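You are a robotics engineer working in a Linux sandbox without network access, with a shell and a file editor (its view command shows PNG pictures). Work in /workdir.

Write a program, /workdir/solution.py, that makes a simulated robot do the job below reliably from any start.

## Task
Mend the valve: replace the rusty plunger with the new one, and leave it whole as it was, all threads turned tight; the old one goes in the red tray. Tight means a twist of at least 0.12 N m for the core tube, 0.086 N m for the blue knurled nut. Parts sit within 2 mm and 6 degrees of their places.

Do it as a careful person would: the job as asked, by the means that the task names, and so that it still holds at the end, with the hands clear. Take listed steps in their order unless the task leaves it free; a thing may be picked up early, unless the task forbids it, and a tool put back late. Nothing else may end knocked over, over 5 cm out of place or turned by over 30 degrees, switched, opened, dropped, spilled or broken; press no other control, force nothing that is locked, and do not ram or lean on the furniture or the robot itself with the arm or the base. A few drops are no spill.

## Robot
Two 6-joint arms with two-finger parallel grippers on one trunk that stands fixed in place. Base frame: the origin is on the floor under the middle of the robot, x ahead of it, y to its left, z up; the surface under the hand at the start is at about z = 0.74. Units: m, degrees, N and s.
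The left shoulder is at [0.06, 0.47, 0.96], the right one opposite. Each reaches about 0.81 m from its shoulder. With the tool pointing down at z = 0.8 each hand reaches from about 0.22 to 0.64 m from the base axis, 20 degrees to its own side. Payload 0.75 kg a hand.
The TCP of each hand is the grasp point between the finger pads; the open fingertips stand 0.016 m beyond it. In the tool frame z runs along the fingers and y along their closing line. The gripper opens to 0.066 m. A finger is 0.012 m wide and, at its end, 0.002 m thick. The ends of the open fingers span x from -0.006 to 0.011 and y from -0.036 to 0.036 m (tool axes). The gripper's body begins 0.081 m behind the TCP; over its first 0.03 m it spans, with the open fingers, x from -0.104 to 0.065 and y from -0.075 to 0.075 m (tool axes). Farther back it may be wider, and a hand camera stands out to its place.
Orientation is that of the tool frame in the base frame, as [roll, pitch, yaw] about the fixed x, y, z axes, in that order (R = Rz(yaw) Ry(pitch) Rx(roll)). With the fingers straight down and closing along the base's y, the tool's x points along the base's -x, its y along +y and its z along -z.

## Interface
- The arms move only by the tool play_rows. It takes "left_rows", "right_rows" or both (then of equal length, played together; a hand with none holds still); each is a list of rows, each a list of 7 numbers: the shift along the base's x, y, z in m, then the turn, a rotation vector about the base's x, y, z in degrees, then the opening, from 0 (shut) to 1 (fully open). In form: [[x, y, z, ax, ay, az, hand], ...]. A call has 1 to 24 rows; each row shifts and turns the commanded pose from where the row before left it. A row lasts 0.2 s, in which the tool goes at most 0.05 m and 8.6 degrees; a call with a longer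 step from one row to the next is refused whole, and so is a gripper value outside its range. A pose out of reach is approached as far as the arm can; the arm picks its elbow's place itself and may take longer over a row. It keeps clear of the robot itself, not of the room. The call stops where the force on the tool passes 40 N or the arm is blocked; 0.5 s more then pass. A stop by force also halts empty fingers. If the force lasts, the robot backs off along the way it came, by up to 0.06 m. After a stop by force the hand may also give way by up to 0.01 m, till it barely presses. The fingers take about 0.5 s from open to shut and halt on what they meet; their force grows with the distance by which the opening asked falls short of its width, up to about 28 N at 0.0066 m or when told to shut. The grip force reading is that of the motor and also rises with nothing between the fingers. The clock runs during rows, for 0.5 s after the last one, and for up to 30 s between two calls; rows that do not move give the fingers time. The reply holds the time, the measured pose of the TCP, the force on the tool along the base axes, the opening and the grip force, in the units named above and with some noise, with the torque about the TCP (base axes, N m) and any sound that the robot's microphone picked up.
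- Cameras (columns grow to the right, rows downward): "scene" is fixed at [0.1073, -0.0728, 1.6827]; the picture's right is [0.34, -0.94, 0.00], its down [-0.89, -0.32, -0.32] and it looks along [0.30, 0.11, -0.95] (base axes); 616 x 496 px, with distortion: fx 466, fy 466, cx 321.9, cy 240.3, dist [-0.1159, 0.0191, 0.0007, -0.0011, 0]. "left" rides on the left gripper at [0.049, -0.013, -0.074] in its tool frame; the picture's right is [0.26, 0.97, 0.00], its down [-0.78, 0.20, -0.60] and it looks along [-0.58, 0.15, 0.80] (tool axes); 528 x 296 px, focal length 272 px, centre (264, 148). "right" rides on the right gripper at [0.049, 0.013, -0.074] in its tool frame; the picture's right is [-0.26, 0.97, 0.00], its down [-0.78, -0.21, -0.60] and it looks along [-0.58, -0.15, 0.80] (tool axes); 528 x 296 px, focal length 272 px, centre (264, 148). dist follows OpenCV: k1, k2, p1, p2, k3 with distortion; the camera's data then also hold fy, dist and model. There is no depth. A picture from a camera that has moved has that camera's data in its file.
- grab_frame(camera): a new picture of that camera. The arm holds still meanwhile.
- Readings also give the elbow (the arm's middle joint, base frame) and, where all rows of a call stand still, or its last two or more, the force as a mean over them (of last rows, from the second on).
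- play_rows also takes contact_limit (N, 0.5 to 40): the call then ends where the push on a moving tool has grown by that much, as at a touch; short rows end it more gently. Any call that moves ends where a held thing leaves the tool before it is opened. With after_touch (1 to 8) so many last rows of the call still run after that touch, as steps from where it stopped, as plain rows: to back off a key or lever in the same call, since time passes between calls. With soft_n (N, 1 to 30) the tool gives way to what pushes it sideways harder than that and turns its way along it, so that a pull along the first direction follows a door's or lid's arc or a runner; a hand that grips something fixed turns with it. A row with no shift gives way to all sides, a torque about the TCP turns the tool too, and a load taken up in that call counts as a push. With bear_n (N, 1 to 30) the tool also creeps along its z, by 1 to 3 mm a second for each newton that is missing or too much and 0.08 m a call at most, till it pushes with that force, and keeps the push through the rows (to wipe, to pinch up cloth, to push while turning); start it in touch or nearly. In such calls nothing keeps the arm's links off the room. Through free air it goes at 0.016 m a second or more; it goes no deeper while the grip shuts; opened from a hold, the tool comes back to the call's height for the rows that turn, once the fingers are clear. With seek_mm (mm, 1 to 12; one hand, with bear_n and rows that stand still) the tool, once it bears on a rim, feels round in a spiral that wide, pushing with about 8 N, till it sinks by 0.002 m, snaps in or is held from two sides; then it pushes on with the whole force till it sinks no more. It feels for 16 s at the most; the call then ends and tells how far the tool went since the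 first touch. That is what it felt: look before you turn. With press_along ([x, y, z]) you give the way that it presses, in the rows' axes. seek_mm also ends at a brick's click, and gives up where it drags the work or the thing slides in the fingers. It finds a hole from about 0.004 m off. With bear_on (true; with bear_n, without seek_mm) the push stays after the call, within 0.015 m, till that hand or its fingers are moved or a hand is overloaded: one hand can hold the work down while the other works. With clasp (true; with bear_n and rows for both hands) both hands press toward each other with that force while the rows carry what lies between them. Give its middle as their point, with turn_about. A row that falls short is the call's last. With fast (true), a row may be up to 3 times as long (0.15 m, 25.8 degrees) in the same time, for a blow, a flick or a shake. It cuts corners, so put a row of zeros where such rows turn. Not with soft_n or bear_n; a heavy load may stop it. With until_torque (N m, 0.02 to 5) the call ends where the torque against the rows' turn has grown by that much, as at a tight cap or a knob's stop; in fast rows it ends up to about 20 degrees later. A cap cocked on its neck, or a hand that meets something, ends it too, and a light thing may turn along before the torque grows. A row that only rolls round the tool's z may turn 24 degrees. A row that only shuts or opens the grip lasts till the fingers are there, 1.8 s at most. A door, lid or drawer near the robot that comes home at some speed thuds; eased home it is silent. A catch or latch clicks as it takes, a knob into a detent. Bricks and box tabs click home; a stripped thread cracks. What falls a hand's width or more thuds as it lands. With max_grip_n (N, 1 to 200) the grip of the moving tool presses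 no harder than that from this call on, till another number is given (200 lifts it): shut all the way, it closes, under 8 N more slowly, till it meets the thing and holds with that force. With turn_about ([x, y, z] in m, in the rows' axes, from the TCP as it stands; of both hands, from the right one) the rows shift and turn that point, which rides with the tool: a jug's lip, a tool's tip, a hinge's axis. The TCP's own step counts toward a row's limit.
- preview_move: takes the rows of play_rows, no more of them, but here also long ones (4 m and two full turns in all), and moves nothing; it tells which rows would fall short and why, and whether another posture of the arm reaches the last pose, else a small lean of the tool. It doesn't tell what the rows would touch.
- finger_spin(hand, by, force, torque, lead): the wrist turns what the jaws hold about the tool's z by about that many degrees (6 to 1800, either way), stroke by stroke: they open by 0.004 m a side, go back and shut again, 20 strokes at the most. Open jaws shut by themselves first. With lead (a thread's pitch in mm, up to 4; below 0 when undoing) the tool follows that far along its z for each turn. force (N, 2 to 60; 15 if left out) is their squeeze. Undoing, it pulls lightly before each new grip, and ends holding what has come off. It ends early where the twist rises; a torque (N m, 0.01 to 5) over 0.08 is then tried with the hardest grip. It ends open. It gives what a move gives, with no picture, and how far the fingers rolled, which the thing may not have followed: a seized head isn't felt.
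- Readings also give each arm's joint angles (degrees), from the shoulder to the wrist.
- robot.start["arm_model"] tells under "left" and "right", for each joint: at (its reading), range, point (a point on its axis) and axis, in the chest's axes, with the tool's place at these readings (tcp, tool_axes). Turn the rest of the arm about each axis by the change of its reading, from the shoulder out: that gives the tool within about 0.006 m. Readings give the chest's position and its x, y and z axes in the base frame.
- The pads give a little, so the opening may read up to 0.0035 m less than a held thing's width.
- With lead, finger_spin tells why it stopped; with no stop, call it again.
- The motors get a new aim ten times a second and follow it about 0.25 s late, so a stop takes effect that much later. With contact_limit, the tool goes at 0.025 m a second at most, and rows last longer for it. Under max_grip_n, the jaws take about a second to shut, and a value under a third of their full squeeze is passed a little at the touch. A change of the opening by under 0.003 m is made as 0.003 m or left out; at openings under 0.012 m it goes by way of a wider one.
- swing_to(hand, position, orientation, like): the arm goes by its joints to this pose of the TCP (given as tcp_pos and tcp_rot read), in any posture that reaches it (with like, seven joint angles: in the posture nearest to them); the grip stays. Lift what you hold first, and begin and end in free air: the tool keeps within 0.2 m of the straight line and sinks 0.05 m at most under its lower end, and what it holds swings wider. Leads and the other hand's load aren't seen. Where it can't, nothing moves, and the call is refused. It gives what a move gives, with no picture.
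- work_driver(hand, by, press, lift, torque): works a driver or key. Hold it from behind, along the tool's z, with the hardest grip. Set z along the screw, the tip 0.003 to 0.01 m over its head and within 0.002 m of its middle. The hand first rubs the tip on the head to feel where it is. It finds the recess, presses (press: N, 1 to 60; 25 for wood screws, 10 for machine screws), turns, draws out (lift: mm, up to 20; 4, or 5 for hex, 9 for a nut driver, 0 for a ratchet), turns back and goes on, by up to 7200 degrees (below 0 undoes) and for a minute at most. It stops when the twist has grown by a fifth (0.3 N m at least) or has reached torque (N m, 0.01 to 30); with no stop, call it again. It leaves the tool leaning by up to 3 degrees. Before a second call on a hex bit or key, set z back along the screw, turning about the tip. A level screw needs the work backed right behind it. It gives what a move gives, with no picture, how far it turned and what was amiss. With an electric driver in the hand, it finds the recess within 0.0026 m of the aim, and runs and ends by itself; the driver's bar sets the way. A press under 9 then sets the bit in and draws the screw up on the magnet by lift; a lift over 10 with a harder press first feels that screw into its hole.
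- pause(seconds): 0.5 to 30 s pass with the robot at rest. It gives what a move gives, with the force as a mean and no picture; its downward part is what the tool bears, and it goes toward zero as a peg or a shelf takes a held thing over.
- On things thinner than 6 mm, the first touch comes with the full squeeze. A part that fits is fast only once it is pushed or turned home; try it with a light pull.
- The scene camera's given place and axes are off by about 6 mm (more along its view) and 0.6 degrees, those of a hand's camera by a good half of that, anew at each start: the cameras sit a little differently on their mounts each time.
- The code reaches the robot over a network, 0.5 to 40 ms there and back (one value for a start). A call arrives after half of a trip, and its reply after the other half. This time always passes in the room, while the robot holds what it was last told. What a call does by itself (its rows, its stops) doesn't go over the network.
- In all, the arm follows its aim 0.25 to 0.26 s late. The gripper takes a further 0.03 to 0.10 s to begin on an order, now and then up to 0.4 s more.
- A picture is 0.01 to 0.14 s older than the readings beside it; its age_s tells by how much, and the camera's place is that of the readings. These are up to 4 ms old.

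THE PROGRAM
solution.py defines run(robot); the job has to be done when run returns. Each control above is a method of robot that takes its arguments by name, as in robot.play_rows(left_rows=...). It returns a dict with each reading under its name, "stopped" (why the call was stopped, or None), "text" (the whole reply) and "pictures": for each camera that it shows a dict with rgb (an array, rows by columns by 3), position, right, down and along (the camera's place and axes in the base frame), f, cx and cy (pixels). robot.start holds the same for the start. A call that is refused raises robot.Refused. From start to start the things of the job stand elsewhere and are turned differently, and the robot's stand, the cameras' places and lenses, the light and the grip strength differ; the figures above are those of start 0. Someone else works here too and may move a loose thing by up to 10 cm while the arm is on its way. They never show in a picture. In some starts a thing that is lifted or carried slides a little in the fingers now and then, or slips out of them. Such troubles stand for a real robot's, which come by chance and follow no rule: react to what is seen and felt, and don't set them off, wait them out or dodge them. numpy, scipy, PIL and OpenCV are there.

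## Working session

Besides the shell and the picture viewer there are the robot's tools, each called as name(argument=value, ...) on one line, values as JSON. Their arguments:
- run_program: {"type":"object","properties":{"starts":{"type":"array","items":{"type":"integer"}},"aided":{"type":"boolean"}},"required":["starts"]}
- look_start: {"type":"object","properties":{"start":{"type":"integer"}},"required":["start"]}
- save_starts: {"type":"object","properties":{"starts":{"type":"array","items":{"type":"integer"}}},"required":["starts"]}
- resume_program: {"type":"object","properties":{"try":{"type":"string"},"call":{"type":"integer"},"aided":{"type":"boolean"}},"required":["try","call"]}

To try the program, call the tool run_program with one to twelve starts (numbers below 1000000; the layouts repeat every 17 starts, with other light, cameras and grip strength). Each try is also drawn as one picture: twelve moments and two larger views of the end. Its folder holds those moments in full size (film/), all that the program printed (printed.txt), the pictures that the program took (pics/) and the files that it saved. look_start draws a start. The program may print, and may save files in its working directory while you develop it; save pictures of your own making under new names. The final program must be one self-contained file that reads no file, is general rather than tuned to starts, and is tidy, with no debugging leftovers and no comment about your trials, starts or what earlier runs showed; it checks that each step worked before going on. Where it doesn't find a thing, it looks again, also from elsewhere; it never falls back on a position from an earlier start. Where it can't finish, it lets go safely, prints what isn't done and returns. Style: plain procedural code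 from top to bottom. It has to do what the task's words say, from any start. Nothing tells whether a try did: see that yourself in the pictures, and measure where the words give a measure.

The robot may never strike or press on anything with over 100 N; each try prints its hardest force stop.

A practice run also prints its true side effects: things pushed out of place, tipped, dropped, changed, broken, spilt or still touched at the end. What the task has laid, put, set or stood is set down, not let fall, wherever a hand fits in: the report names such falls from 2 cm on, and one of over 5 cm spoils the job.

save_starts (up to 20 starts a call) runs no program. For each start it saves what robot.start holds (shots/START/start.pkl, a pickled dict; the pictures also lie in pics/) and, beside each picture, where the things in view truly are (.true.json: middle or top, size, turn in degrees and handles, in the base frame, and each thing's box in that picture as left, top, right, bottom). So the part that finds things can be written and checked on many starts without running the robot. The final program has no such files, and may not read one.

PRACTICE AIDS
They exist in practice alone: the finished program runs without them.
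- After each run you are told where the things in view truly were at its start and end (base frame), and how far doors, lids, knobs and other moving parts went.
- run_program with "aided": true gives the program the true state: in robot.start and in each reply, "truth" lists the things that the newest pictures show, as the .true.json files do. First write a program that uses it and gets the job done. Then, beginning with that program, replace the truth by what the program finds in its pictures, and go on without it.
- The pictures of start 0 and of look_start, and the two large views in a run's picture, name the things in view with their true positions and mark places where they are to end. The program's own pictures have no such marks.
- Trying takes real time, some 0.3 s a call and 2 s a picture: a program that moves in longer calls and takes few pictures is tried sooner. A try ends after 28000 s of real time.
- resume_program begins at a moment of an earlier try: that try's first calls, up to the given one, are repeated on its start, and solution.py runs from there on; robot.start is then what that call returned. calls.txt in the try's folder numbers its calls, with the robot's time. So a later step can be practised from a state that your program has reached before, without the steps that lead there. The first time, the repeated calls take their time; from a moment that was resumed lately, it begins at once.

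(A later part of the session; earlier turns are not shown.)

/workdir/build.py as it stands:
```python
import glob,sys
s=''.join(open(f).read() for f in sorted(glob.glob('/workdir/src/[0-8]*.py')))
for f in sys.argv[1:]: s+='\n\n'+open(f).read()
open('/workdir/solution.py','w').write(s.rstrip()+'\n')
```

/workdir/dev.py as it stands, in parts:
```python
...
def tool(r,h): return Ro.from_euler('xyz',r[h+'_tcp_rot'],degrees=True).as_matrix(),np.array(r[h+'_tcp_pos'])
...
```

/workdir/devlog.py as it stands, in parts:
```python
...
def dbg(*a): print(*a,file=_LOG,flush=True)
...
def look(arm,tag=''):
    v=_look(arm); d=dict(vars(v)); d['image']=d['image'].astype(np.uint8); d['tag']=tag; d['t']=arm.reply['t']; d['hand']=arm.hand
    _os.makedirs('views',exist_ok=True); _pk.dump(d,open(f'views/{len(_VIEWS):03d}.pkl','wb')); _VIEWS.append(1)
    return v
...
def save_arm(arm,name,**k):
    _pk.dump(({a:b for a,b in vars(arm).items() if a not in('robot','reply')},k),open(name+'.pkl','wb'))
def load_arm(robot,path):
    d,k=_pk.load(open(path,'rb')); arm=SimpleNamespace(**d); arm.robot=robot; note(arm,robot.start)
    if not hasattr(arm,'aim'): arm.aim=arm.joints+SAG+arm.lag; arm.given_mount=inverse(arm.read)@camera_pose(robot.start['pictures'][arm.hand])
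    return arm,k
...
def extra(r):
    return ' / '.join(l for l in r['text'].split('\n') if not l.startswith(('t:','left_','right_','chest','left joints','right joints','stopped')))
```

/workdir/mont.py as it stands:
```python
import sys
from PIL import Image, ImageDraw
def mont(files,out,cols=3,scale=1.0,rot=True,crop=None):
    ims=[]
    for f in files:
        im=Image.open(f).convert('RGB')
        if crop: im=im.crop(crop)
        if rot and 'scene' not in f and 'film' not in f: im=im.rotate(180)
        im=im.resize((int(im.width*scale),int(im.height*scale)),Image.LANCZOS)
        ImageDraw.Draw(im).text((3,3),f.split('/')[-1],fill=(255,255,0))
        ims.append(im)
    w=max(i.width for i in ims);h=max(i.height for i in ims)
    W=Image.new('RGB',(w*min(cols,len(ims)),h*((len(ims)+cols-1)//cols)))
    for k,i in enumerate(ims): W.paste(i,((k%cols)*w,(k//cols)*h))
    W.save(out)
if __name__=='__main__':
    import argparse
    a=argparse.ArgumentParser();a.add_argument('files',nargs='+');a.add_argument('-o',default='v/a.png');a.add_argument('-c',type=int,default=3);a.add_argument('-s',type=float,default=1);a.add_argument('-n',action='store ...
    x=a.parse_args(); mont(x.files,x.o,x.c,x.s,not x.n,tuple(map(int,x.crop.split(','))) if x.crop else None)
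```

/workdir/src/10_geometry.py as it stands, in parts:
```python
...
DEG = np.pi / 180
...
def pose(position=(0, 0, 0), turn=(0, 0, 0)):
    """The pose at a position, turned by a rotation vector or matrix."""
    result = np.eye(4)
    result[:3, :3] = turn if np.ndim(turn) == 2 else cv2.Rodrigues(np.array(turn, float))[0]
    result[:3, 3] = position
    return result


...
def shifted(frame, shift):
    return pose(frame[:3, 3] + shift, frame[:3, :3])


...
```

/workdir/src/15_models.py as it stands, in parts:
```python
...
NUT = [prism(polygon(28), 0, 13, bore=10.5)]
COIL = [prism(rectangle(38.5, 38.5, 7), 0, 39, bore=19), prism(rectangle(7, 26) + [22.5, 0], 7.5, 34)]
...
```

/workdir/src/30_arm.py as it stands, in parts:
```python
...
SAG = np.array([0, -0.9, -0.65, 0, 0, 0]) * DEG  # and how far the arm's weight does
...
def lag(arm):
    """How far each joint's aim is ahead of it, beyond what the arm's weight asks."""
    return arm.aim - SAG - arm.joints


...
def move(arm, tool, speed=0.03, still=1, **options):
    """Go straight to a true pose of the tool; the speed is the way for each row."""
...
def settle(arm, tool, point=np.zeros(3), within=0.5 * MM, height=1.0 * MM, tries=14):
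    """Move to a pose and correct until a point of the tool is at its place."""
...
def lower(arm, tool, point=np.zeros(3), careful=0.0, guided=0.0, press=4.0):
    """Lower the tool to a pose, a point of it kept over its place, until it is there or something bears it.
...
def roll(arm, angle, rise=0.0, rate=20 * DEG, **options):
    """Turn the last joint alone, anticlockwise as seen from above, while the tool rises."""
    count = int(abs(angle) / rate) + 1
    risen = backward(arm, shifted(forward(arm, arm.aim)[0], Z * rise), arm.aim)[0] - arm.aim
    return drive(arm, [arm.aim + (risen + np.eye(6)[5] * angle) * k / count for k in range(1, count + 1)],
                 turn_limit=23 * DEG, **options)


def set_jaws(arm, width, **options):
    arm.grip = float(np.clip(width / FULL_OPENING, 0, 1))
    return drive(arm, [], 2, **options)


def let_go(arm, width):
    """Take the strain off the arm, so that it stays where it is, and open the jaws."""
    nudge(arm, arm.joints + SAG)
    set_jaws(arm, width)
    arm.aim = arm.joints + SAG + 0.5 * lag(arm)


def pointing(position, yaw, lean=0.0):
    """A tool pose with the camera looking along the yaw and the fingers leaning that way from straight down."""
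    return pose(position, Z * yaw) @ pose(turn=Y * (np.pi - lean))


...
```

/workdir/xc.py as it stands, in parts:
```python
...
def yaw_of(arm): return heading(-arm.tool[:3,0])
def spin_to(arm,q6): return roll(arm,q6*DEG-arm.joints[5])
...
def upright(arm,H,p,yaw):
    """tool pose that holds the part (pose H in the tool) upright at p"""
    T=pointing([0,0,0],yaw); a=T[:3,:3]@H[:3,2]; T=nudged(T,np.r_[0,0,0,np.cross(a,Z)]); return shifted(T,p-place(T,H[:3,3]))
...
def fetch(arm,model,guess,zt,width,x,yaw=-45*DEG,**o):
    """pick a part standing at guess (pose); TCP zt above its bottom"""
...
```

View /workdir/start0/pics/000_scene.png

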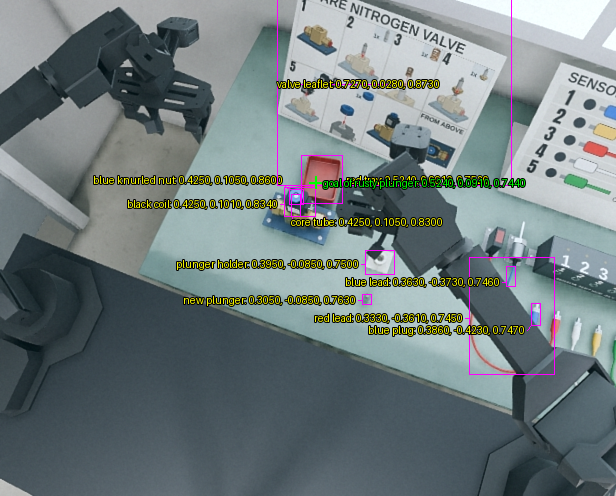

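```bash
cd /workdir; ls runs/023_start1 runs/023_start1/film runs/023_start1/pics| head -50; tail -30 runs/023_start1/dev.txt | cut -c1-260; cat shots/1/pics/000_scene.true.json | head -c 3000
```

```text
runs/023_start1:
a.pkl
calls.txt
dev.txt
film
film.png
pics
printed.txt
solution.py

runs/023_start1/film:
00_747s.png
01_747s.png
02_787s.png
03_787s.png
04_829s.png
05_829s.png
06_876s.png
07_876s.png
08_923s.png
09_923s.png
10_934s.png
11_934s.png

runs/023_start1/pics:
808_left.json
808_left.png
   drive 906.4 [375.51 153.94 852.81] lag [ 0.07 -0.23  0.58 -0.42  0.18 -0.66] F [2.0, -3.3, -3.2] Tz 0.08 op 0.0174 30.1  {'turn_limit': 0.4014257279586958, 'until_torque': 0.1} 
  q6 -2.3511149523110904 (0.83, 61.0, 0)
   drive 908.7 [374.48 153.73 852.69] lag [-0.27 -0.32  0.78  0.22 -0.28 -1.4 ] F [2.8, -5.0, 0.7] Tz 0.26 op 0.0174 29.7  {'turn_limit': 0.4014257279586958, 'until_torque': 0.1} 
  q6 -84.60895112107438 (0.83, -22.0, 0)
   drive 910.8 [375.28 154.12 852.7 ] lag [-0.23 -0.27  0.78  0.41 -0.15 -1.24] F [3.0, -4.0, 0.6] Tz 0.19 op 0.0174 30.2  {'turn_limit': 0.4014257279586958, 'until_torque': 0.1} 
  q6 -165.16069599684892 (0.83, -32.0, 0)
   drive 912.0 [375.07 154.32 852.79] lag [-0.08  0.02 -0.02  0.2  -0.06 -0.87] F [0.4, -0.3, 0.7] Tz 0.22 op 0.0174 29.4   
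   drive 913.1 [375.38 154.02 852.9 ] lag [-0.05  0.04 -0.02  0.13  0.05 -0.61] F [0.8, -0.6, -1.5] Tz 0.08 op 0.0344 0.0   
   drive 917.2 [377.38 152.7  855.41] lag [ 0.08  0.05  0.49 -0.06 -0.18  0.5 ] F [2.6, -2.1, -1.1] Tz -0.03 op 0.0344 0.0  {'turn_limit': 0.4014257279586958} 
   drive 918.1 [376.18 154.02 853.92] lag [ 0.19 -0.44  0.63  0.01 -0.13  0.17] F [3.9, -5.1, -0.6] Tz -0.03 op 0.0344 0.1   
   drive 919.2 [374.49 154.54 853.9 ] lag [ 0.18 -0.34  0.38 -0.15  0.01  0.54] F [3.7, -2.9, -2.5] Tz -0.04 op 0.0344 0.0   
   drive 920.4 [374.78 154.84 854.  ] lag [ 0.14 -0.35  0.42  0.1  -0.07  0.18] F [3.8, -3.8, -0.4] Tz -0.15 op 0.0174 30.1   
   drive 921.4 [374.89 154.94 854.  ] lag [0. 0. 0. 0. 0. 0.] F [0.8, -1.5, 0.1] Tz -0.27 op 0.0174 29.6 stopped in row 3 (left hand): the torque grew by the amount asked; the commanded pose is now the measured one {'turn_limit': 0.4014257279586958, 'until_tor
  q6 153.21008827482126 (0.83, -32.0, 0)
   drive 922.9 [374.89 154.84 854.01] lag [ 0.    0.04 -0.06 -0.02  0.11 -1.59] F [0.9, -1.8, 0.6] Tz 0.13 op 0.0174 29.8  {'turn_limit': 0.4014257279586958} 
  q6 151.79717710900917 (0.83, -32.0, 0) [0.08, 0.01, 0.13]
   drive 924.4 [375.   154.84 854.  ] lag [ 0.02 -0.01  0.02 -0.06  0.02 -1.35] F [0.8, -2.0, 1.0] Tz 0.21 op 0.0174 30.2  {'turn_limit': 0.4014257279586958} 
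  q6 148.558103160505 (0.83, -32.0, 0) [0.06, 0.04, 0.21]
   drive 925.9 [375.   154.74 854.01] lag [ 0.01  0.02 -0.04 -0.06  0.11 -1.35] F [-1.2, 0.5, 0.0] Tz 0.2 op 0.0174 30.0  {'turn_limit': 0.4014257279586958} 
  q6 145.56410907183192 (0.83, -32.0, 0) [0.01, 0.01, 0.2]
   drive 927.5 [374.89 154.74 854.01] lag [-0.02  0.03 -0.05 -0.01  0.11 -1.51] F [-0.2, -1.1, 1.4] Tz 0.18 op 0.0174 30.3  {'turn_limit': 0.4014257279586958} 
  q6 142.72143126292733 (0.83, -32.0, 0) [0.12, 0.06, 0.18]
   drive 929.0 [375.   154.65 854.01] lag [ 0.02  0.01 -0.01 -0.12  0.1  -1.62] F [0.2, -1.9, 0.1] Tz 0.2 op 0.0174 30.1  {'turn_limit': 0.4014257279586958} 
  q6 139.82812328870946 (0.83, -32.0, 0) [0.07, 0.01, 0.2]
   drive 930.5 [374.89 154.94 854.  ] lag [-0.01  0.01 -0.01  0.02  0.01 -1.72] F [-0.5, -1.1, 1.2] Tz 0.27 op 0.0174 29.9  {'turn_limit': 0.4014257279586958} 
  q6 136.92909207868377 (0.83, -32.0, 0) [-0.06, 0.01, 0.27]
   drive 932.0 [374.99 155.04 854.  ] lag [ 0.01  0.04 -0.07 -0.    0.1  -1.58] F [1.5, -1.7, 1.1] Tz 0.2 op 0.0174 30.2  {'turn_limit': 0.4014257279586958} 
  q6 133.79491460215323 (0.83, -32.0, 0) [0.11, 0.06, 0.2]
   drive 933.5 [374.99 155.04 854.  ] lag [-0.01  0.04 -0.07  0.06  0.09 -1.54] F [1.5, -1.7, 0.3] Tz 0.2 op 0.0174 29.8  {'turn_limit': 0.4014257279586958} 
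  q6 130.74797829568595 (0.83, -32.0, 0) [0.07, 0.03, 0.2]
{"time_s": 0.0, "things": [{"name": "new plunger", "centre": [0.475, 0.166, 0.763], "size": [0.014, 0.014, 0.046], "yaw": -125.0, "tilt": 0, "foot_top_z": [0.74, 0.786], "box": [335, 184, 345, 200]}, {"name": "black coil", "centre": [0.375, 0.151, 0.834], "size": [0.047, 0.038, 0.039], "yaw": -90.0, "tilt": 0, "foot_top_z": [0.814, 0.853], "box": [335, 222, 373, 255]}, {"name": "core tube", "centre": [0.375, 0.155, 0.83], "size": [0.036, 0.042, 0.067], "yaw": -90.0, "tilt": 0, "foot_top_z": [0.796, 0.863], "box": [344, 230, 354, 258]}, {"name": "blue knurled nut", "centre": [0.375, 0.155, 0.86], "size": [0.028, 0.028, 0.013], "yaw": -90.0, "tilt": 0, "foot_top_z": [0.853, 0.866], "box": [340, 223, 361, 244]}, {"name": "reject tray", "top": [0.449, 0.016, 0.744], "size": [0.094, 0.07], "yaw": -129.0}, {"name": "plunger holder", "centre": [0.345, -0.035, 0.75], "size": [0.048, 0.048, 0.02], "yaw": -90.0, "tilt": 0, "foot_top_z": [0.74, 0.76], "box": [451, 262, 484, 291]}, {"name": "red tray", "centre": [0.449, 0.016, 0.752], "size": [0.1, 0.076, 0.024], "yaw": -129.0, "tilt": 0, "foot_top_z": [0.74, 0.764], "box": [396, 174, 472, 247]}, {"name": "red lead", "centre": [0.283, -0.311, 0.745], "corners": [[0.31, -0.419, 0.747], [0.424, -0.251, 0.762], [0.279, -0.252, 0.742], [0.213, -0.351, 0.742]], "top_z": 0.763, "box": [599, 304, 649, 361]}, {"name": "blue lead", "centre": [0.313, -0.323, 0.746], "corners": [[0.259, -0.364, 0.742], [0.424, -0.303, 0.762], [0.424, -0.303, 0.762], [0.261, -0.312, 0.742]], "top_z": 0.763, "box": [635, 320, 649, 334]}]}
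```

```bash
cd /workdir; cat > x4.py <<'E'
def tube(arm):
    t=[t for t in arm.reply['truth'] if t['name']=='core tube']; return (t[0]['centre'][2],t[0]['yaw'],t[0]['tilt']) if t else None
def run(robot):
    arm,k=load_arm(robot,'/workdir/runs/023_start1/a.pkl'); V=k['V']; P=V[:3,3]
    let_go(arm,.056); move(arm,shifted(arm.tool,Z*.03)); 
    T=pointing(P+Z*.081,-2*DEG)
    roll(arm,-2*DEG-yaw_of(arm)); settle(arm,shifted(T,Z*.04)); look(arm); lower(arm,T); settle(arm,T); look(arm)
    set_jaws(arm,0); look(arm); save_arm(arm,'a',V=V)
    for i in range(60):
        r=roll(arm,-1.0*DEG,still=3); dbg('  q6',round(arm.joints[5]/DEG,2),round(lag(arm)[5]/DEG,2),tube(arm),r['left_torque'][2],r['left_opening'],extra(r))
        if 'crack' in r['text']: break
    look(arm)
E
python3 build.py devlog.py xc.py x4.py; tail -3 runs/023_start1/calls.txt
```

```text
786 930.5 s play_rows
787 932.0 s play_rows
788 933.5 s play_rows
```

resume_program(try="023_start1", call=788, aided=true)

```text
start 1: the program ran to its end; ended at 1035 s after 83 calls; force stops 0; side effects: none; picture: runs/024_start1/film.png
truly, at the start (base frame, m): new plunger middle [0.475, 0.166, 0.763], turned -125.0 degrees; black coil middle [0.375, 0.151, 0.834], turned -90.0 degrees; core tube middle [0.375, 0.155, 0.83], turned -90.0 degrees; blue knurled nut middle [0.375, 0.155, 0.86], turned -90.0 degrees; reject tray top [0.449, 0.016, 0.744], turned -129.0 degrees; plunger holder middle [0.345, -0.035, 0.75], turned -90.0 degrees; red tray middle [0.449, 0.016, 0.752], turned -129.0 degrees; red lead middle [0.283, -0.311, 0.745]; blue lead middle [0.313, -0.323, 0.746]
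truly, at the end (base frame, m): black coil middle [0.382, 0.318, 0.76], turned -90.0 degrees; core tube middle [0.375, 0.155, 0.83], turned -32.0 degrees; blue knurled nut middle [0.293, 0.268, 0.747], turned -150.0 degrees; rusty plunger middle [0.442, 0.032, 0.751], turned 52.0 degrees; reject tray top [0.446, 0.02, 0.744], turned -129.0 degrees; red tray middle [0.446, 0.02, 0.752], turned -129.0 degrees; plunger holder middle [0.345, -0.035, 0.75], turned -90.0 degrees; valve leaflet middle [0.673, 0.138, 0.873], turned -94.0 degrees; blue lead middle [0.313, -0.323, 0.746]; red lead middle [0.283, -0.311, 0.745]; blue plug middle [0.336, -0.373, 0.747], turned -90.0 degrees; red plug middle [0.336, -0.419, 0.747], turned -90.0 degrees
```

```bash
cd /workdir; grep "  q6" runs/024_start1/dev.txt | cut -c1-120 | head -70; grep drive runs/024_start1/dev.txt | tail -2 | cut -c1-250; python3 mont.py runs/024_start1/pics/*left.png -c 2 -s 1.3
```

```text
  q6 43.43 -0.79 (0.83, -32.0, 0) 0.26 0.0353 
  q6 43.33 -1.69 (0.83, -32.0, 0) 0.52 0.0353 
  q6 42.84 -2.19 (0.83, -32.0, 0) 0.6 0.0353 
  q6 42.15 -2.5 (0.83, -32.0, 0) 0.81 0.0357 
  q6 41.26 -2.62 (0.83, -32.0, 0) 0.89 0.0357 
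  q6 40.63 -2.99 (0.83, -32.0, 0) 0.93 0.0357 
  q6 39.36 -2.72 (0.83, -32.0, 0) 0.98 0.036 
  q6 38.17 -2.53 (0.83, -32.0, 0) 0.9 0.0363 
  q6 36.96 -2.32 (0.83, -32.0, 0) 0.89 0.0366 
  q6 36.16 -2.52 (0.83, -32.0, 0) 0.91 0.0369 
  q6 35.04 -2.4 (0.83, -32.0, 0) 0.92 0.0372 
  q6 34.44 -2.8 (0.83, -32.0, 0) 1.02 0.0372 
  q6 33.75 -3.1 (0.83, -32.0, 0) 1.07 0.0375 
  q6 32.51 -2.87 (0.83, -32.0, 0) 1.1 0.0378 
  q6 31.66 -3.02 (0.83, -32.0, 0) 1.05 0.0381 
  q6 30.57 -2.93 (0.83, -32.0, 0) 1.25 0.0387 
  q6 30.18 -3.53 (0.83, -32.0, 0) 1.36 0.0387 
  q6 28.25 -2.6 (0.83, -32.0, 0) 0.86 0.0394 
  q6 26.91 -2.27 (0.83, -32.0, 0) 0.84 0.0397 
  q6 25.89 -2.24 (0.83, -32.0, 0) 0.83 0.0397 
  q6 24.63 -1.99 (0.83, -32.0, 0) 0.76 0.04 
  q6 23.91 -2.26 (0.83, -32.0, 0) 0.8 0.04 
  q6 22.85 -2.2 (0.83, -32.0, 0) 0.78 0.0403 
  q6 21.88 -2.23 (0.83, -32.0, 0) 0.79 0.0403 
  q6 20.92 -2.28 (0.83, -32.0, 0) 0.73 0.0406 
  q6 20.37 -2.72 (0.83, -32.0, 0) 0.81 0.0406 
  q6 18.78 -2.14 (0.83, -32.0, 0) 0.77 0.0406 
  q6 17.89 -2.25 (0.83, -32.0, 0) 0.78 0.0406 
  q6 16.84 -2.2 (0.83, -32.0, 0) 0.79 0.0406 
  q6 15.97 -2.33 (0.83, -32.0, 0) 0.75 0.0409 
  q6 14.89 -2.24 (0.83, -32.0, 0) 0.73 0.0409 
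  q6 13.7 -2.05 (0.83, -32.0, 0) 0.74 0.0409 
  q6 11.57 -0.93 (0.83, -32.0, 0) 0.17 0.0384 
  q6 10.82 -1.17 (0.83, -32.0, 0) 0.19 0.0378 
  q6 9.68 -1.03 (0.83, -32.0, 0) 0.18 0.0357 
  q6 8.89 -1.25 (0.83, -32.0, 0) 0.22 0.0353 
  q6 8.4 -1.76 (0.83, -32.0, 0) 0.24 0.035 
  q6 6.9 -1.25 (0.83, -32.0, 0) 0.25 0.0344 
  q6 6.5 -1.86 (0.83, -32.0, 0) 0.31 0.0344 
  q6 5.21 -1.56 (0.83, -32.0, 0) 0.3 0.0338 
  q6 4.21 -1.57 (0.83, -32.0, 0) 0.4 0.0335 
  q6 2.93 -1.29 (0.83, -32.0, 0) 0.36 0.0332 
  q6 2.52 -1.88 (0.83, -32.0, 0) 0.41 0.0329 
  q6 1.18 -1.54 (0.83, -32.0, 0) 0.42 0.0329 
  q6 0.07 -1.42 (0.83, -32.0, 0) 0.4 0.0325 
  q6 -0.81 -1.55 (0.83, -32.0, 0) 0.43 0.0325 
  q6 -1.82 -1.53 (0.83, -32.0, 0) 0.44 0.0322 
  q6 -2.62 -1.74 (0.83, -32.0, 0) 0.47 0.0319 
  q6 -3.65 -1.71 (0.83, -32.0, 0) 0.48 0.0319 
  q6 -4.8 -1.56 (0.83, -32.0, 0) 0.5 0.0316 
  q6 -5.82 -1.54 (0.83, -32.0, 0) 0.48 0.0316 
  q6 -6.92 -1.43 (0.83, -32.0, 0) 0.48 0.0313 
  q6 -7.85 -1.5 (0.83, -32.0, 0) 0.54 0.0313 
  q6 -8.74 -1.61 (0.83, -32.0, 0) 0.56 0.0313 
  q6 -9.7 -1.66 (0.83, -32.0, 0) 0.58 0.031 
  q6 -10.19 -2.16 (0.83, -32.0, 0) 0.71 0.031 
  q6 -11.16 -2.19 (0.83, -32.0, 0) 0.71 0.031 
  q6 -13.65 0.0 (0.83, -32.0, 0) 0.01 0.0 
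  q6 -14.43 -0.22 (0.83, -32.0, 0) 0.04 0.0 
  q6 -15.3 -0.35 (0.83, -32.0, 0) 0.07 0.0 
   drive 1033.8 [383.23 127.98 831.49] lag [-0.01 -0.01  0.    0.02  0.12 -0.22] F [1.7, -1.6, 0.0] Tz 0.04 op 0.0 20.8  {'turn_limit': 0.4014257279586958} 
   drive 1035.1 [383.23 128.08 831.39] lag [ 0.03 -0.01 -0.02 -0.05  0.14 -0.35] F [0.3, -1.3, -0.5] Tz 0.07 op 0.0 21.0  {'turn_limit': 0.4014257279586958} 
```

View /workdir/v/a.png

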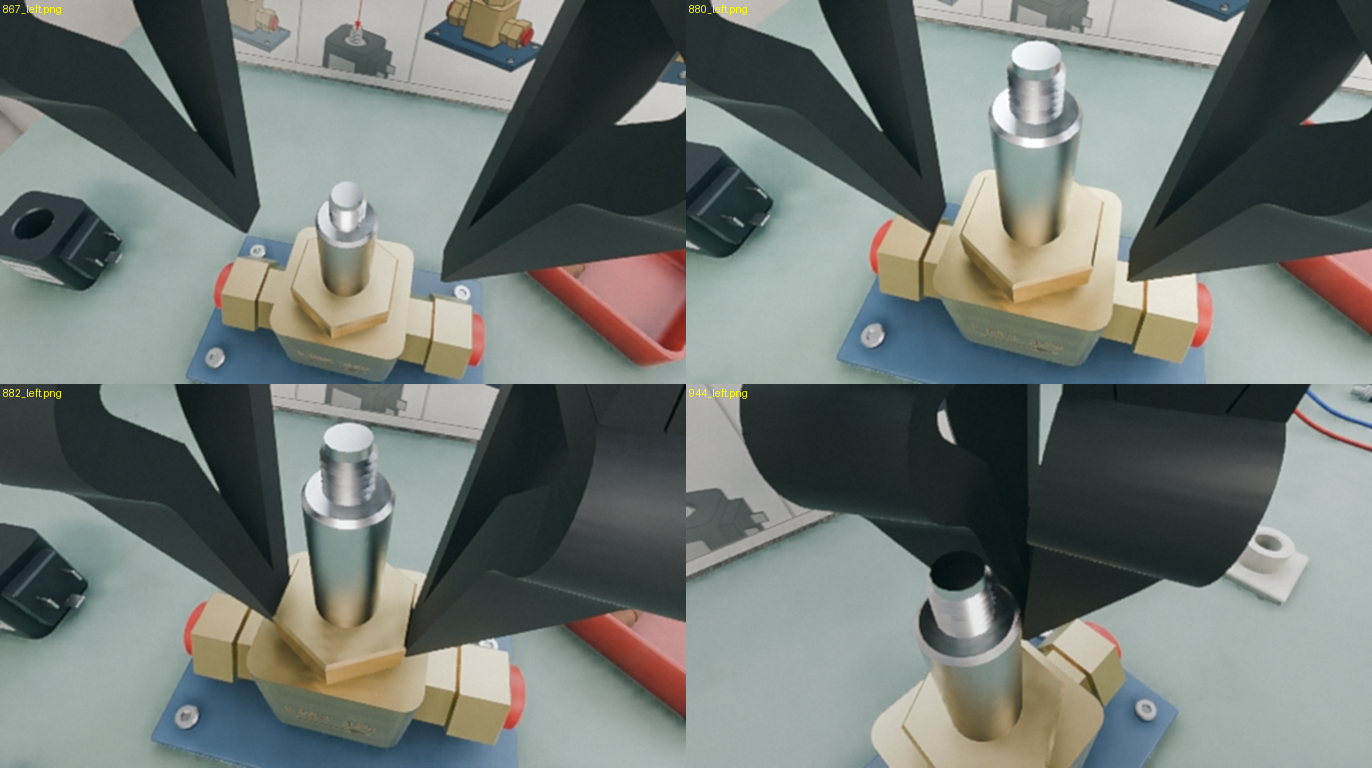

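```bash
cd /workdir; cat > x4.py <<'E'
def tube(arm):
    t=[t for t in arm.reply['truth'] if t['name']=='core tube']; return (t[0]['centre'][2],t[0]['yaw'],t[0]['tilt']) if t else None
def sweep(arm,step,n,limit=9):
    out=[]
    for i in range(n):
        r=roll(arm,step*DEG,still=3); out.append(f"({arm.joints[5]/DEG:.1f} {lag(arm)[5]/DEG:.2f} {tube(arm)[1]:.0f} {r['left_torque'][2]:.2f}{extra(r)})")
        if abs(r['left_torque'][2])>limit: break
    dbg('SW',' '.join(out))
def run(robot):
    arm,k=load_arm(robot,'/workdir/runs/024_start1/a.pkl'); V=k['V']; P=V[:3,3]
    look(arm)
    sweep(arm,.5,24); sweep(arm,-.5,40,.55); sweep(arm,.5,30); sweep(arm,-.5,40,.9); sweep(arm,.5,30)
E
python3 build.py devlog.py xc.py x4.py; sed -n '880,884p' runs/024_start1/calls.txt; grep -n grab runs/024_start1/calls.txt | tail -4
```

```text
795:795 940.6 s grab_frame
808:808 954.0 s grab_frame
810:810 955.2 s grab_frame
871:871 1035.1 s grab_frame
```

resume_program(try="024_start1", call=810, aided=true)

```text
start 1: the program ran to its end; ended at 1152 s after 150 calls; force stops 0; side effects: core tube is still touched; picture: runs/025_start1/film.png
truly, at the start (base frame, m): new plunger middle [0.475, 0.166, 0.763], turned -125.0 degrees; black coil middle [0.375, 0.151, 0.834], turned -90.0 degrees; core tube middle [0.375, 0.155, 0.83], turned -90.0 degrees; blue knurled nut middle [0.375, 0.155, 0.86], turned -90.0 degrees; reject tray top [0.449, 0.016, 0.744], turned -129.0 degrees; plunger holder middle [0.345, -0.035, 0.75], turned -90.0 degrees; red tray middle [0.449, 0.016, 0.752], turned -129.0 degrees; red lead middle [0.283, -0.311, 0.745]; blue lead middle [0.313, -0.323, 0.746]
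truly, at the end (base frame, m): black coil middle [0.382, 0.318, 0.76], turned -90.0 degrees; core tube middle [0.375, 0.155, 0.83], turned -22.0 degrees; blue knurled nut middle [0.293, 0.268, 0.747], turned -150.0 degrees; rusty plunger middle [0.442, 0.032, 0.751], turned 52.0 degrees; reject tray top [0.446, 0.02, 0.744], turned -129.0 degrees; red tray middle [0.446, 0.02, 0.752], turned -129.0 degrees; plunger holder middle [0.345, -0.035, 0.75], turned -90.0 degrees; valve leaflet middle [0.673, 0.138, 0.873], turned -94.0 degrees; blue lead middle [0.313, -0.323, 0.746]; red lead middle [0.283, -0.311, 0.745]; blue plug middle [0.336, -0.373, 0.747], turned -90.0 degrees; red plug middle [0.336, -0.419, 0.747], turned -90.0 degrees
```

```bash
cd /workdir; grep "SW" runs/025_start1/dev.txt
```

```text
SW (43.9 0.20 -31 -0.27) (44.0 0.61 -31 -0.32) (44.5 0.62 -31 -0.29) (44.9 0.73 -30 -0.27) (45.4 0.74 -30 -0.31) (46.4 0.21 -29 -0.30) (46.5 0.69 -29 -0.25) (46.8 0.80 -29 -0.28) (47.3 0.81 -28 -0.29) (47.9 0.73 -28 -0.31) (49.3 -0.20 -26 -0.22) (49.3 0.30 -26 -0.27) (49.5 0.69 -26 -0.31) (49.9 0.71 -26 -0.25) (50.4 0.72 -25 -0.25) (51.0 0.65 -25 -0.29) (51.6 0.56 -24 -0.29) (52.1 0.57 -24 -0.30) (52.5 0.61 -23 -0.27) (53.1 0.53 -22 -0.25) (53.8 0.35 -22 -0.25) (54.3 0.37 -21 -0.26) (54.9 0.28 -21 -0.25) (55.4 0.20 -20 -0.26)
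SW (55.4 -0.24 -20 -0.15) (55.3 -0.64 -20 0.04) (55.3 -1.13 -20 0.23) (54.3 -0.70 -21 0.18) (54.2 -1.10 -21 0.30) (54.1 -1.50 -21 0.29) (53.5 -1.33 -22 0.26) (52.8 -1.15 -23 0.32) (52.6 -1.45 -23 0.30) (51.9 -1.27 -23 0.28) (51.3 -1.19 -24 0.32) (51.3 -1.69 -24 0.29) (50.6 -1.49 -25 0.29) (50.0 -1.40 -25 0.31) (49.1 -0.96 -26 0.27) (48.9 -1.26 -26 0.32) (48.4 -1.28 -27 0.33) (48.3 -1.68 -27 0.36) (47.4 -1.30 -28 0.23) (47.3 -1.62 -28 0.32) (46.5 -1.35 -29 0.25) (46.0 -1.36 -29 0.31) (45.1 -0.98 -30 0.25) (44.6 -1.00 -31 0.25) (44.4 -1.30 -31 0.31) (43.4 -0.75 -32 0.32) (43.5 -1.33 -32 0.45) (43.0 -1.38 -32 0.50) (42.9 -1.78 -32 0.57)
SW (42.9 -1.28 -32 0.47) (42.9 -0.78 -32 0.27) (42.9 -0.28 -32 0.10) (43.0 0.12 -32 -0.15) (43.4 0.25 -32 -0.27) (43.4 0.75 -32 -0.26) (43.9 0.70 -31 -0.31) (44.8 0.31 -30 -0.28) (44.8 0.83 -30 -0.29) (45.3 0.84 -30 -0.31) (45.9 0.77 -29 -0.27) (46.4 0.79 -29 -0.31) (47.2 0.43 -28 -0.26) (47.7 0.45 -27 -0.32) (48.3 0.38 -27 -0.30) (48.6 0.56 -27 -0.29) (49.6 0.03 -26 -0.24) (49.6 0.51 -26 -0.25) (50.3 0.35 -25 -0.27) (50.5 0.64 -25 -0.30) (51.4 0.27 -24 -0.20) (51.7 0.47 -24 -0.28) (52.2 0.40 -23 -0.23) (52.9 0.21 -22 -0.25) (53.1 0.52 -22 -0.21) (53.4 0.73 -22 -0.27) (54.5 0.15 -21 -0.20) (54.4 0.74 -21 -0.21) (54.7 0.96 -21 -0.28) (56.2 -0.10 -19 -0.20)
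SW (56.1 -0.49 -19 0.09) (56.1 -0.99 -19 0.16) (56.0 -1.32 -19 0.29) (55.3 -1.12 -20 0.24) (55.3 -1.62 -20 0.25) (54.2 -1.06 -21 0.20) (53.6 -0.98 -22 0.22) (53.4 -1.28 -22 0.32) (52.8 -1.20 -22 0.23) (52.6 -1.50 -23 0.29) (51.5 -0.86 -24 0.23) (51.5 -1.33 -24 0.31) (50.8 -1.15 -24 0.25) (50.8 -1.65 -24 0.29) (49.8 -1.11 -25 0.27) (49.7 -1.60 -25 0.30) (49.2 -1.52 -26 0.34) (48.7 -1.55 -27 0.31) (47.7 -1.06 -28 0.26) (47.7 -1.56 -28 0.33) (47.2 -1.58 -28 0.28) (46.6 -1.50 -29 0.33) (45.6 -0.92 -30 0.30) (45.4 -1.25 -30 0.34) (45.3 -1.64 -30 0.34) (44.3 -1.17 -31 0.26) (44.2 -1.58 -31 0.32) (43.3 -1.12 -32 0.35) (43.3 -1.62 -32 0.48) (43.3 -2.19 -32 0.54) (42.5 -1.87 -32 0.58) (42.2 -2.07 -32 0.69) (42.1 -2.47 -32 0.75) (41.6 -2.47 -32 0.81) (41.4 -2.72 -32 0.87) (41.0 -2.82 -32 1.01)
SW (41.0 -2.32 -32 0.79) (40.9 -1.74 -32 0.65) (40.9 -1.24 -32 0.50) (41.0 -0.82 -32 0.27) (41.1 -0.42 -32 0.06) (41.4 -0.29 -32 -0.06) (41.7 -0.06 -32 -0.11) (42.2 -0.10 -32 -0.22) (42.3 0.30 -32 -0.25) (42.9 0.21 -31 -0.28) (43.1 0.59 -31 -0.32) (43.7 0.44 -31 -0.27) (44.0 0.64 -31 -0.30) (44.6 0.57 -30 -0.24) (45.2 0.47 -29 -0.26) (45.7 0.40 -29 -0.28) (46.0 0.69 -29 -0.31) (46.8 0.32 -28 -0.22) (47.0 0.62 -28 -0.32) (47.8 0.37 -27 -0.26) (48.5 0.18 -26 -0.30) (48.5 0.67 -26 -0.23) (49.2 0.43 -26 -0.28) (49.4 0.71 -25 -0.32) (50.1 0.55 -25 -0.23) (50.3 0.84 -24 -0.31) (51.6 0.09 -23 -0.22) (51.7 0.49 -23 -0.25) (51.8 0.80 -23 -0.28) (52.4 0.72 -22 -0.24)
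```

```bash
cd /workdir; cat > x4.py <<'E'
def tr(arm,name='blue knurled nut'):
    t=[t for t in arm.reply['truth'] if t['name']==name]; return (t[0]['centre'][2],t[0]['yaw'],t[0]['tilt']) if t else None
def run(robot):
    arm,k=load_arm(robot,'/workdir/runs/024_start1/a.pkl'); V=k['V']; P=V[:3,3]
    arm.aim=arm.joints+SAG
    roll(arm,-12.5*DEG,rate=3*DEG); let_go(arm,.056); move(arm,shifted(arm.tool,Z*.09))
    H=fetch(arm,COIL,pose([.382,.322,.74],-Z*90*DEG),.035,.06,.0036,yaw=-90*DEG)
    T=upright(arm,H,P+Z*.074,-90*DEG); pt=H[:3,3]
    move(arm,shifted(arm.tool,Z*(T[2,3]+.065-arm.tool[2,3]))); move(arm,shifted(T,Z*.065)); look(arm)
    g=lower(arm,T,pt,.053,.035,6); dbg('GAP',g*1e3); look(arm); dbg(tr(arm,'black coil')); let_go(arm,.06); move(arm,shifted(arm.tool,Z*.06))
    H=fetch(arm,NUT,pose([.293,.268,.74]),.018,.044,0,yaw=90*DEG)
    T=upright(arm,H,P+Z*.113,90*DEG); pt=H[:3,3]
    move(arm,shifted(arm.tool,Z*(T[2,3]+.03-arm.tool[2,3]))); move(arm,shifted(T,Z*.025)); look(arm)
    g=lower(arm,T,pt,.013,0,4); dbg('GAP',g*1e3); look(arm); dbg(tr(arm))
    save_arm(arm,'a',V=V)
E
python3 build.py devlog.py xc.py x4.py; tail -1 runs/025_start1/calls.txt
```

```text
960 1151.6 s play_rows
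```

resume_program(try="025_start1", call=960, aided=true)

```text
start 1: the program ran to its end; ended at 1272 s after 107 calls; force stops 0; side effects: coil nut is still touched; picture: runs/026_start1/film.png
truly, at the start (base frame, m): new plunger middle [0.475, 0.166, 0.763], turned -125.0 degrees; black coil middle [0.375, 0.151, 0.834], turned -90.0 degrees; core tube middle [0.375, 0.155, 0.83], turned -90.0 degrees; blue knurled nut middle [0.375, 0.155, 0.86], turned -90.0 degrees; reject tray top [0.449, 0.016, 0.744], turned -129.0 degrees; plunger holder middle [0.345, -0.035, 0.75], turned -90.0 degrees; red tray middle [0.449, 0.016, 0.752], turned -129.0 degrees; red lead middle [0.283, -0.311, 0.745]; blue lead middle [0.313, -0.323, 0.746]
truly, at the end (base frame, m): black coil middle [0.375, 0.151, 0.834], turned -89.0 degrees; core tube middle [0.375, 0.155, 0.83], turned -31.0 degrees; blue knurled nut middle [0.375, 0.155, 0.869], turned -131.0 degrees; rusty plunger middle [0.442, 0.032, 0.751], turned 52.0 degrees; reject tray top [0.446, 0.02, 0.744], turned -129.0 degrees; red tray middle [0.446, 0.02, 0.752], turned -129.0 degrees; plunger holder middle [0.345, -0.035, 0.75], turned -90.0 degrees; valve leaflet middle [0.673, 0.138, 0.873], turned -94.0 degrees; blue lead middle [0.313, -0.323, 0.746]; red lead middle [0.283, -0.311, 0.745]; blue plug middle [0.336, -0.373, 0.747], turned -90.0 degrees; red plug middle [0.336, -0.419, 0.747], turned -90.0 degrees
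```

```bash
cd /workdir; grep -v "   drive" runs/026_start1/dev.txt | cut -c1-200; tail -14 runs/026_start1/dev.txt | cut -c1-160;  python3 mont.py runs/026_start1/pics/*left.png -c 4 -s 0.75
```

```text
found 0.5707804021023354 [-0.03 -2.21  0.06 -0.01 -0.    0.03]
  truth [('core tube', [0.375, 0.155, 0.83], -31.0, 0), ('rusty plunger', [0.442, 0.032, 0.751], 52.0, 90)]
inhand 0.44024532082135587 229 [ 4.66  0.27 35.39] [-0.   -0.01 -1.  ]
inhand 0.5122147976793241 227 [ 5.04  0.18 35.2 ] [-0.01 -0.01 -1.  ]
GAP 0.6562474910449811
(0.834, -89.0, 0)
found 0.6244080495722247 [-0.99  0.03 -0.09  0.02  0.01 -2.38]
  truth [('core tube', [0.375, 0.155, 0.83], -31.0, 0), ('rusty plunger', [0.442, 0.032, 0.751], 52.0, 90)]
inhand 0.6835425650154063 107 [-1.71  0.4  18.6 ] [-0.04  0.   -1.  ]
inhand 0.6523694846817787 105 [-1.84  0.51 18.84] [-0.04  0.   -1.  ]
GAP 6.87448828922288
(0.869, -131.0, 0)
   drive 1260.2 [292.87 269.36 891.91] lag [-0.16 -0.26 -0.01  0.28 -0.47 -0.22] F [0.2, -0.2, -3.7] Tz -0.04 op 0.027 30.1   
inhand 0.6523694846817787 105 [-1.84  0.51 18.84] [-0.04  0.   -1.  ]
   drive 1261.1 [294.39 267.42 906.05] lag [-0.17 -0.06 -0.15 -0.02  0.04 -0.25] F [-0.6, 0.8, -2.0] Tz -0.01 op 0.027 29.3   
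   drive 1262.8 [377.36 150.38 896.44] lag [ 0.39  0.29 -0.21 -0.32  0.46  0.02] F [-3.0, 4.3, -1.6] Tz -0.05 op 0.0267 29.8   
   drive 1264.0 [375.96 152.19 889.01] lag [0.21 0.24 0.57 0.16 0.   0.18] F [-0.3, -0.6, 1.6] Tz -0.05 op 0.0267 30.3   
   drive 1265.1 [375.35 151.9  885.03] lag [0.19 0.33 0.48 0.12 0.14 0.45] F [0.8, 0.5, 2.0] Tz -0.06 op 0.0267 29.7   
   drive 1266.2 [374.36 152.7  881.21] lag [ 0.15  0.14  0.55  0.09 -0.28  0.21] F [-0.2, 0.9, 0.6] Tz -0.09 op 0.0267 30.3   
   drive 1267.3 [375.75 151.99 880.73] lag [ 0.15  0.22  0.55  0.16 -0.25  0.21] F [0.0, 1.0, 1.2] Tz -0.05 op 0.0264 29.6   
   drive 1268.4 [375.44 151.49 879.05] lag [ 0.07  0.53  0.4   0.2  -0.04  0.31] F [1.6, 0.2, 3.1] Tz -0.1 op 0.0264 30.2   
   drive 1269.5 [375.54 151.49 879.05] lag [ 0.08  0.61  0.59  0.09 -0.26  0.18] F [-1.5, 2.9, 5.0] Tz -0.09 op 0.0264 29.7   
   drive 1270.7 [375.54 151.49 879.05] lag [ 0.09  0.71  0.68 -0.   -0.45  0.12] F [-1.7, 2.4, 6.1] Tz -0.05 op 0.0264 30.1   
   drive 1271.8 [375.64 151.39 878.95] lag [ 0.05  0.82  0.73 -0.   -0.54  0.2 ] F [-1.8, 2.0, 8.5] Tz -0.09 op 0.0264 29.1   
GAP 6.87448828922288
(0.869, -131.0, 0)
```

View /workdir/v/a.png

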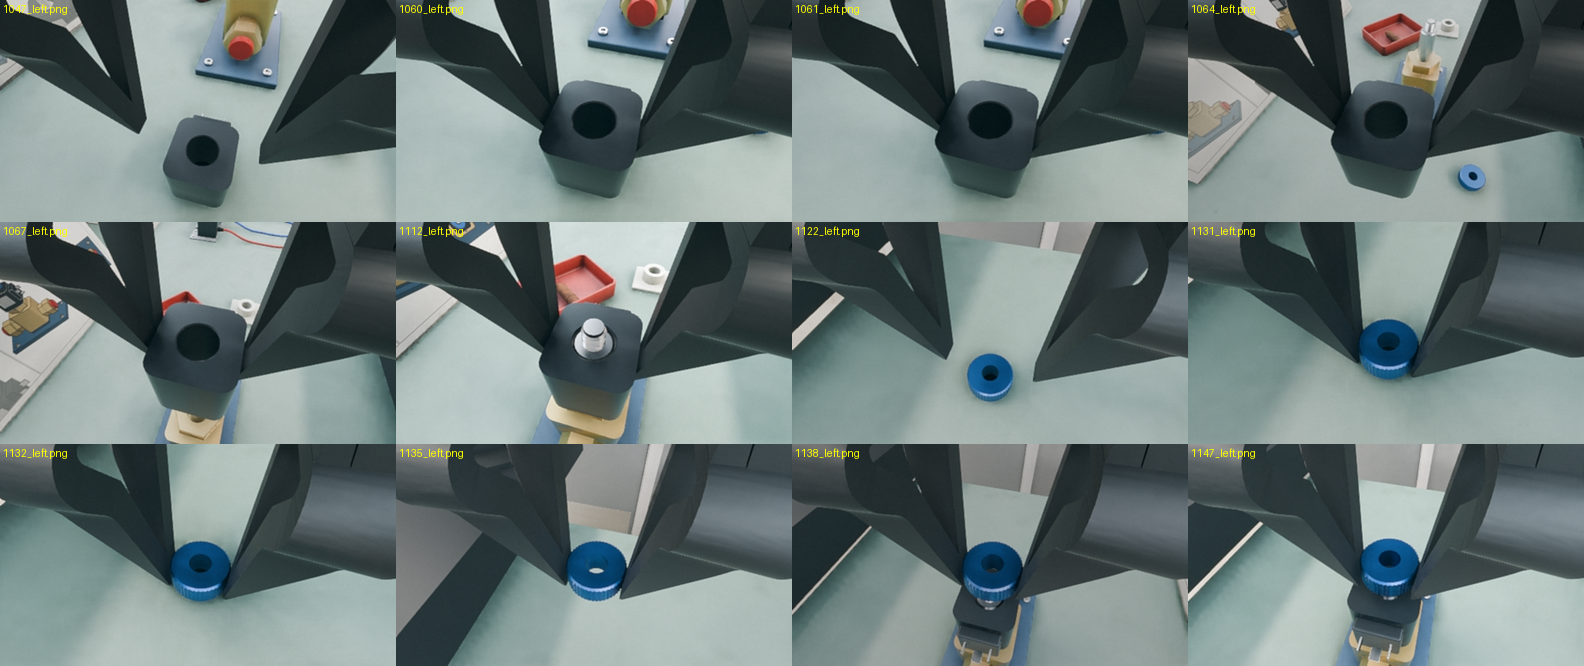

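```bash
cd /workdir; cat > x4.py <<'E'
def tr(arm,name='blue knurled nut'):
    t=[t for t in arm.reply['truth'] if t['name']==name]; return (t[0]['centre'],t[0]['yaw'],t[0]['tilt']) if t else None
def run(robot):
    arm,k=load_arm(robot,'/workdir/runs/026_start1/a.pkl'); V=k['V']; P=V[:3,3]; look(arm)
    for s in range(9):
        while arm.joints[5]>-160*DEG:
            a=max(-165*DEG-arm.joints[5],-83*DEG if s<6 else -30*DEG)
            r=roll(arm,a,.0015*a/(2*np.pi),rate=12*DEG); dbg('  q6',round(arm.joints[5]/DEG),round(lag(arm)[5]/DEG,2),r['left_torque'][2],r['left_contact_force'],arm.tool[:3,3]*1e3,tr(arm),tr(arm,'black coil')[1],extra(r))
        z=arm.tool[2,3]; let_go(arm,.044); spin_to(arm,165); settle(arm,pointing([*P[:2],z],yaw_of(arm)),within=.0008,height=.0015); set_jaws(arm,0); look(arm)
        if s==7: break
    save_arm(arm,'a',V=V)
E
python3 build.py devlog.py xc.py x4.py; tail -1 runs/026_start1/calls.txt
```

```text
1067 1271.8 s grab_frame
```

resume_program(try="026_start1", call=1067, aided=true)

```text
start 1: the program ran to its end; ended at 1453 s after 126 calls; force stops 14, the hardest at 56 N; side effects: none; picture: runs/027_start1/film.png
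truly, at the start (base frame, m): new plunger middle [0.475, 0.166, 0.763], turned -125.0 degrees; black coil middle [0.375, 0.151, 0.834], turned -90.0 degrees; core tube middle [0.375, 0.155, 0.83], turned -90.0 degrees; blue knurled nut middle [0.375, 0.155, 0.86], turned -90.0 degrees; reject tray top [0.449, 0.016, 0.744], turned -129.0 degrees; plunger holder middle [0.345, -0.035, 0.75], turned -90.0 degrees; red tray middle [0.449, 0.016, 0.752], turned -129.0 degrees; red lead middle [0.283, -0.311, 0.745]; blue lead middle [0.313, -0.323, 0.746]
truly, at the end (base frame, m): black coil middle [0.375, 0.151, 0.834], turned -91.0 degrees; core tube middle [0.375, 0.155, 0.83], turned -32.0 degrees; blue knurled nut middle [0.375, 0.155, 0.86], turned -171.0 degrees; rusty plunger middle [0.442, 0.032, 0.751], turned 52.0 degrees; reject tray top [0.446, 0.02, 0.744], turned -129.0 degrees; red tray middle [0.446, 0.02, 0.752], turned -129.0 degrees; plunger holder middle [0.345, -0.035, 0.75], turned -90.0 degrees; valve leaflet middle [0.673, 0.138, 0.873], turned -94.0 degrees; blue lead middle [0.313, -0.323, 0.746]; red lead middle [0.283, -0.311, 0.745]; blue plug middle [0.336, -0.373, 0.747], turned -90.0 degrees; red plug middle [0.336, -0.419, 0.747], turned -90.0 degrees
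```

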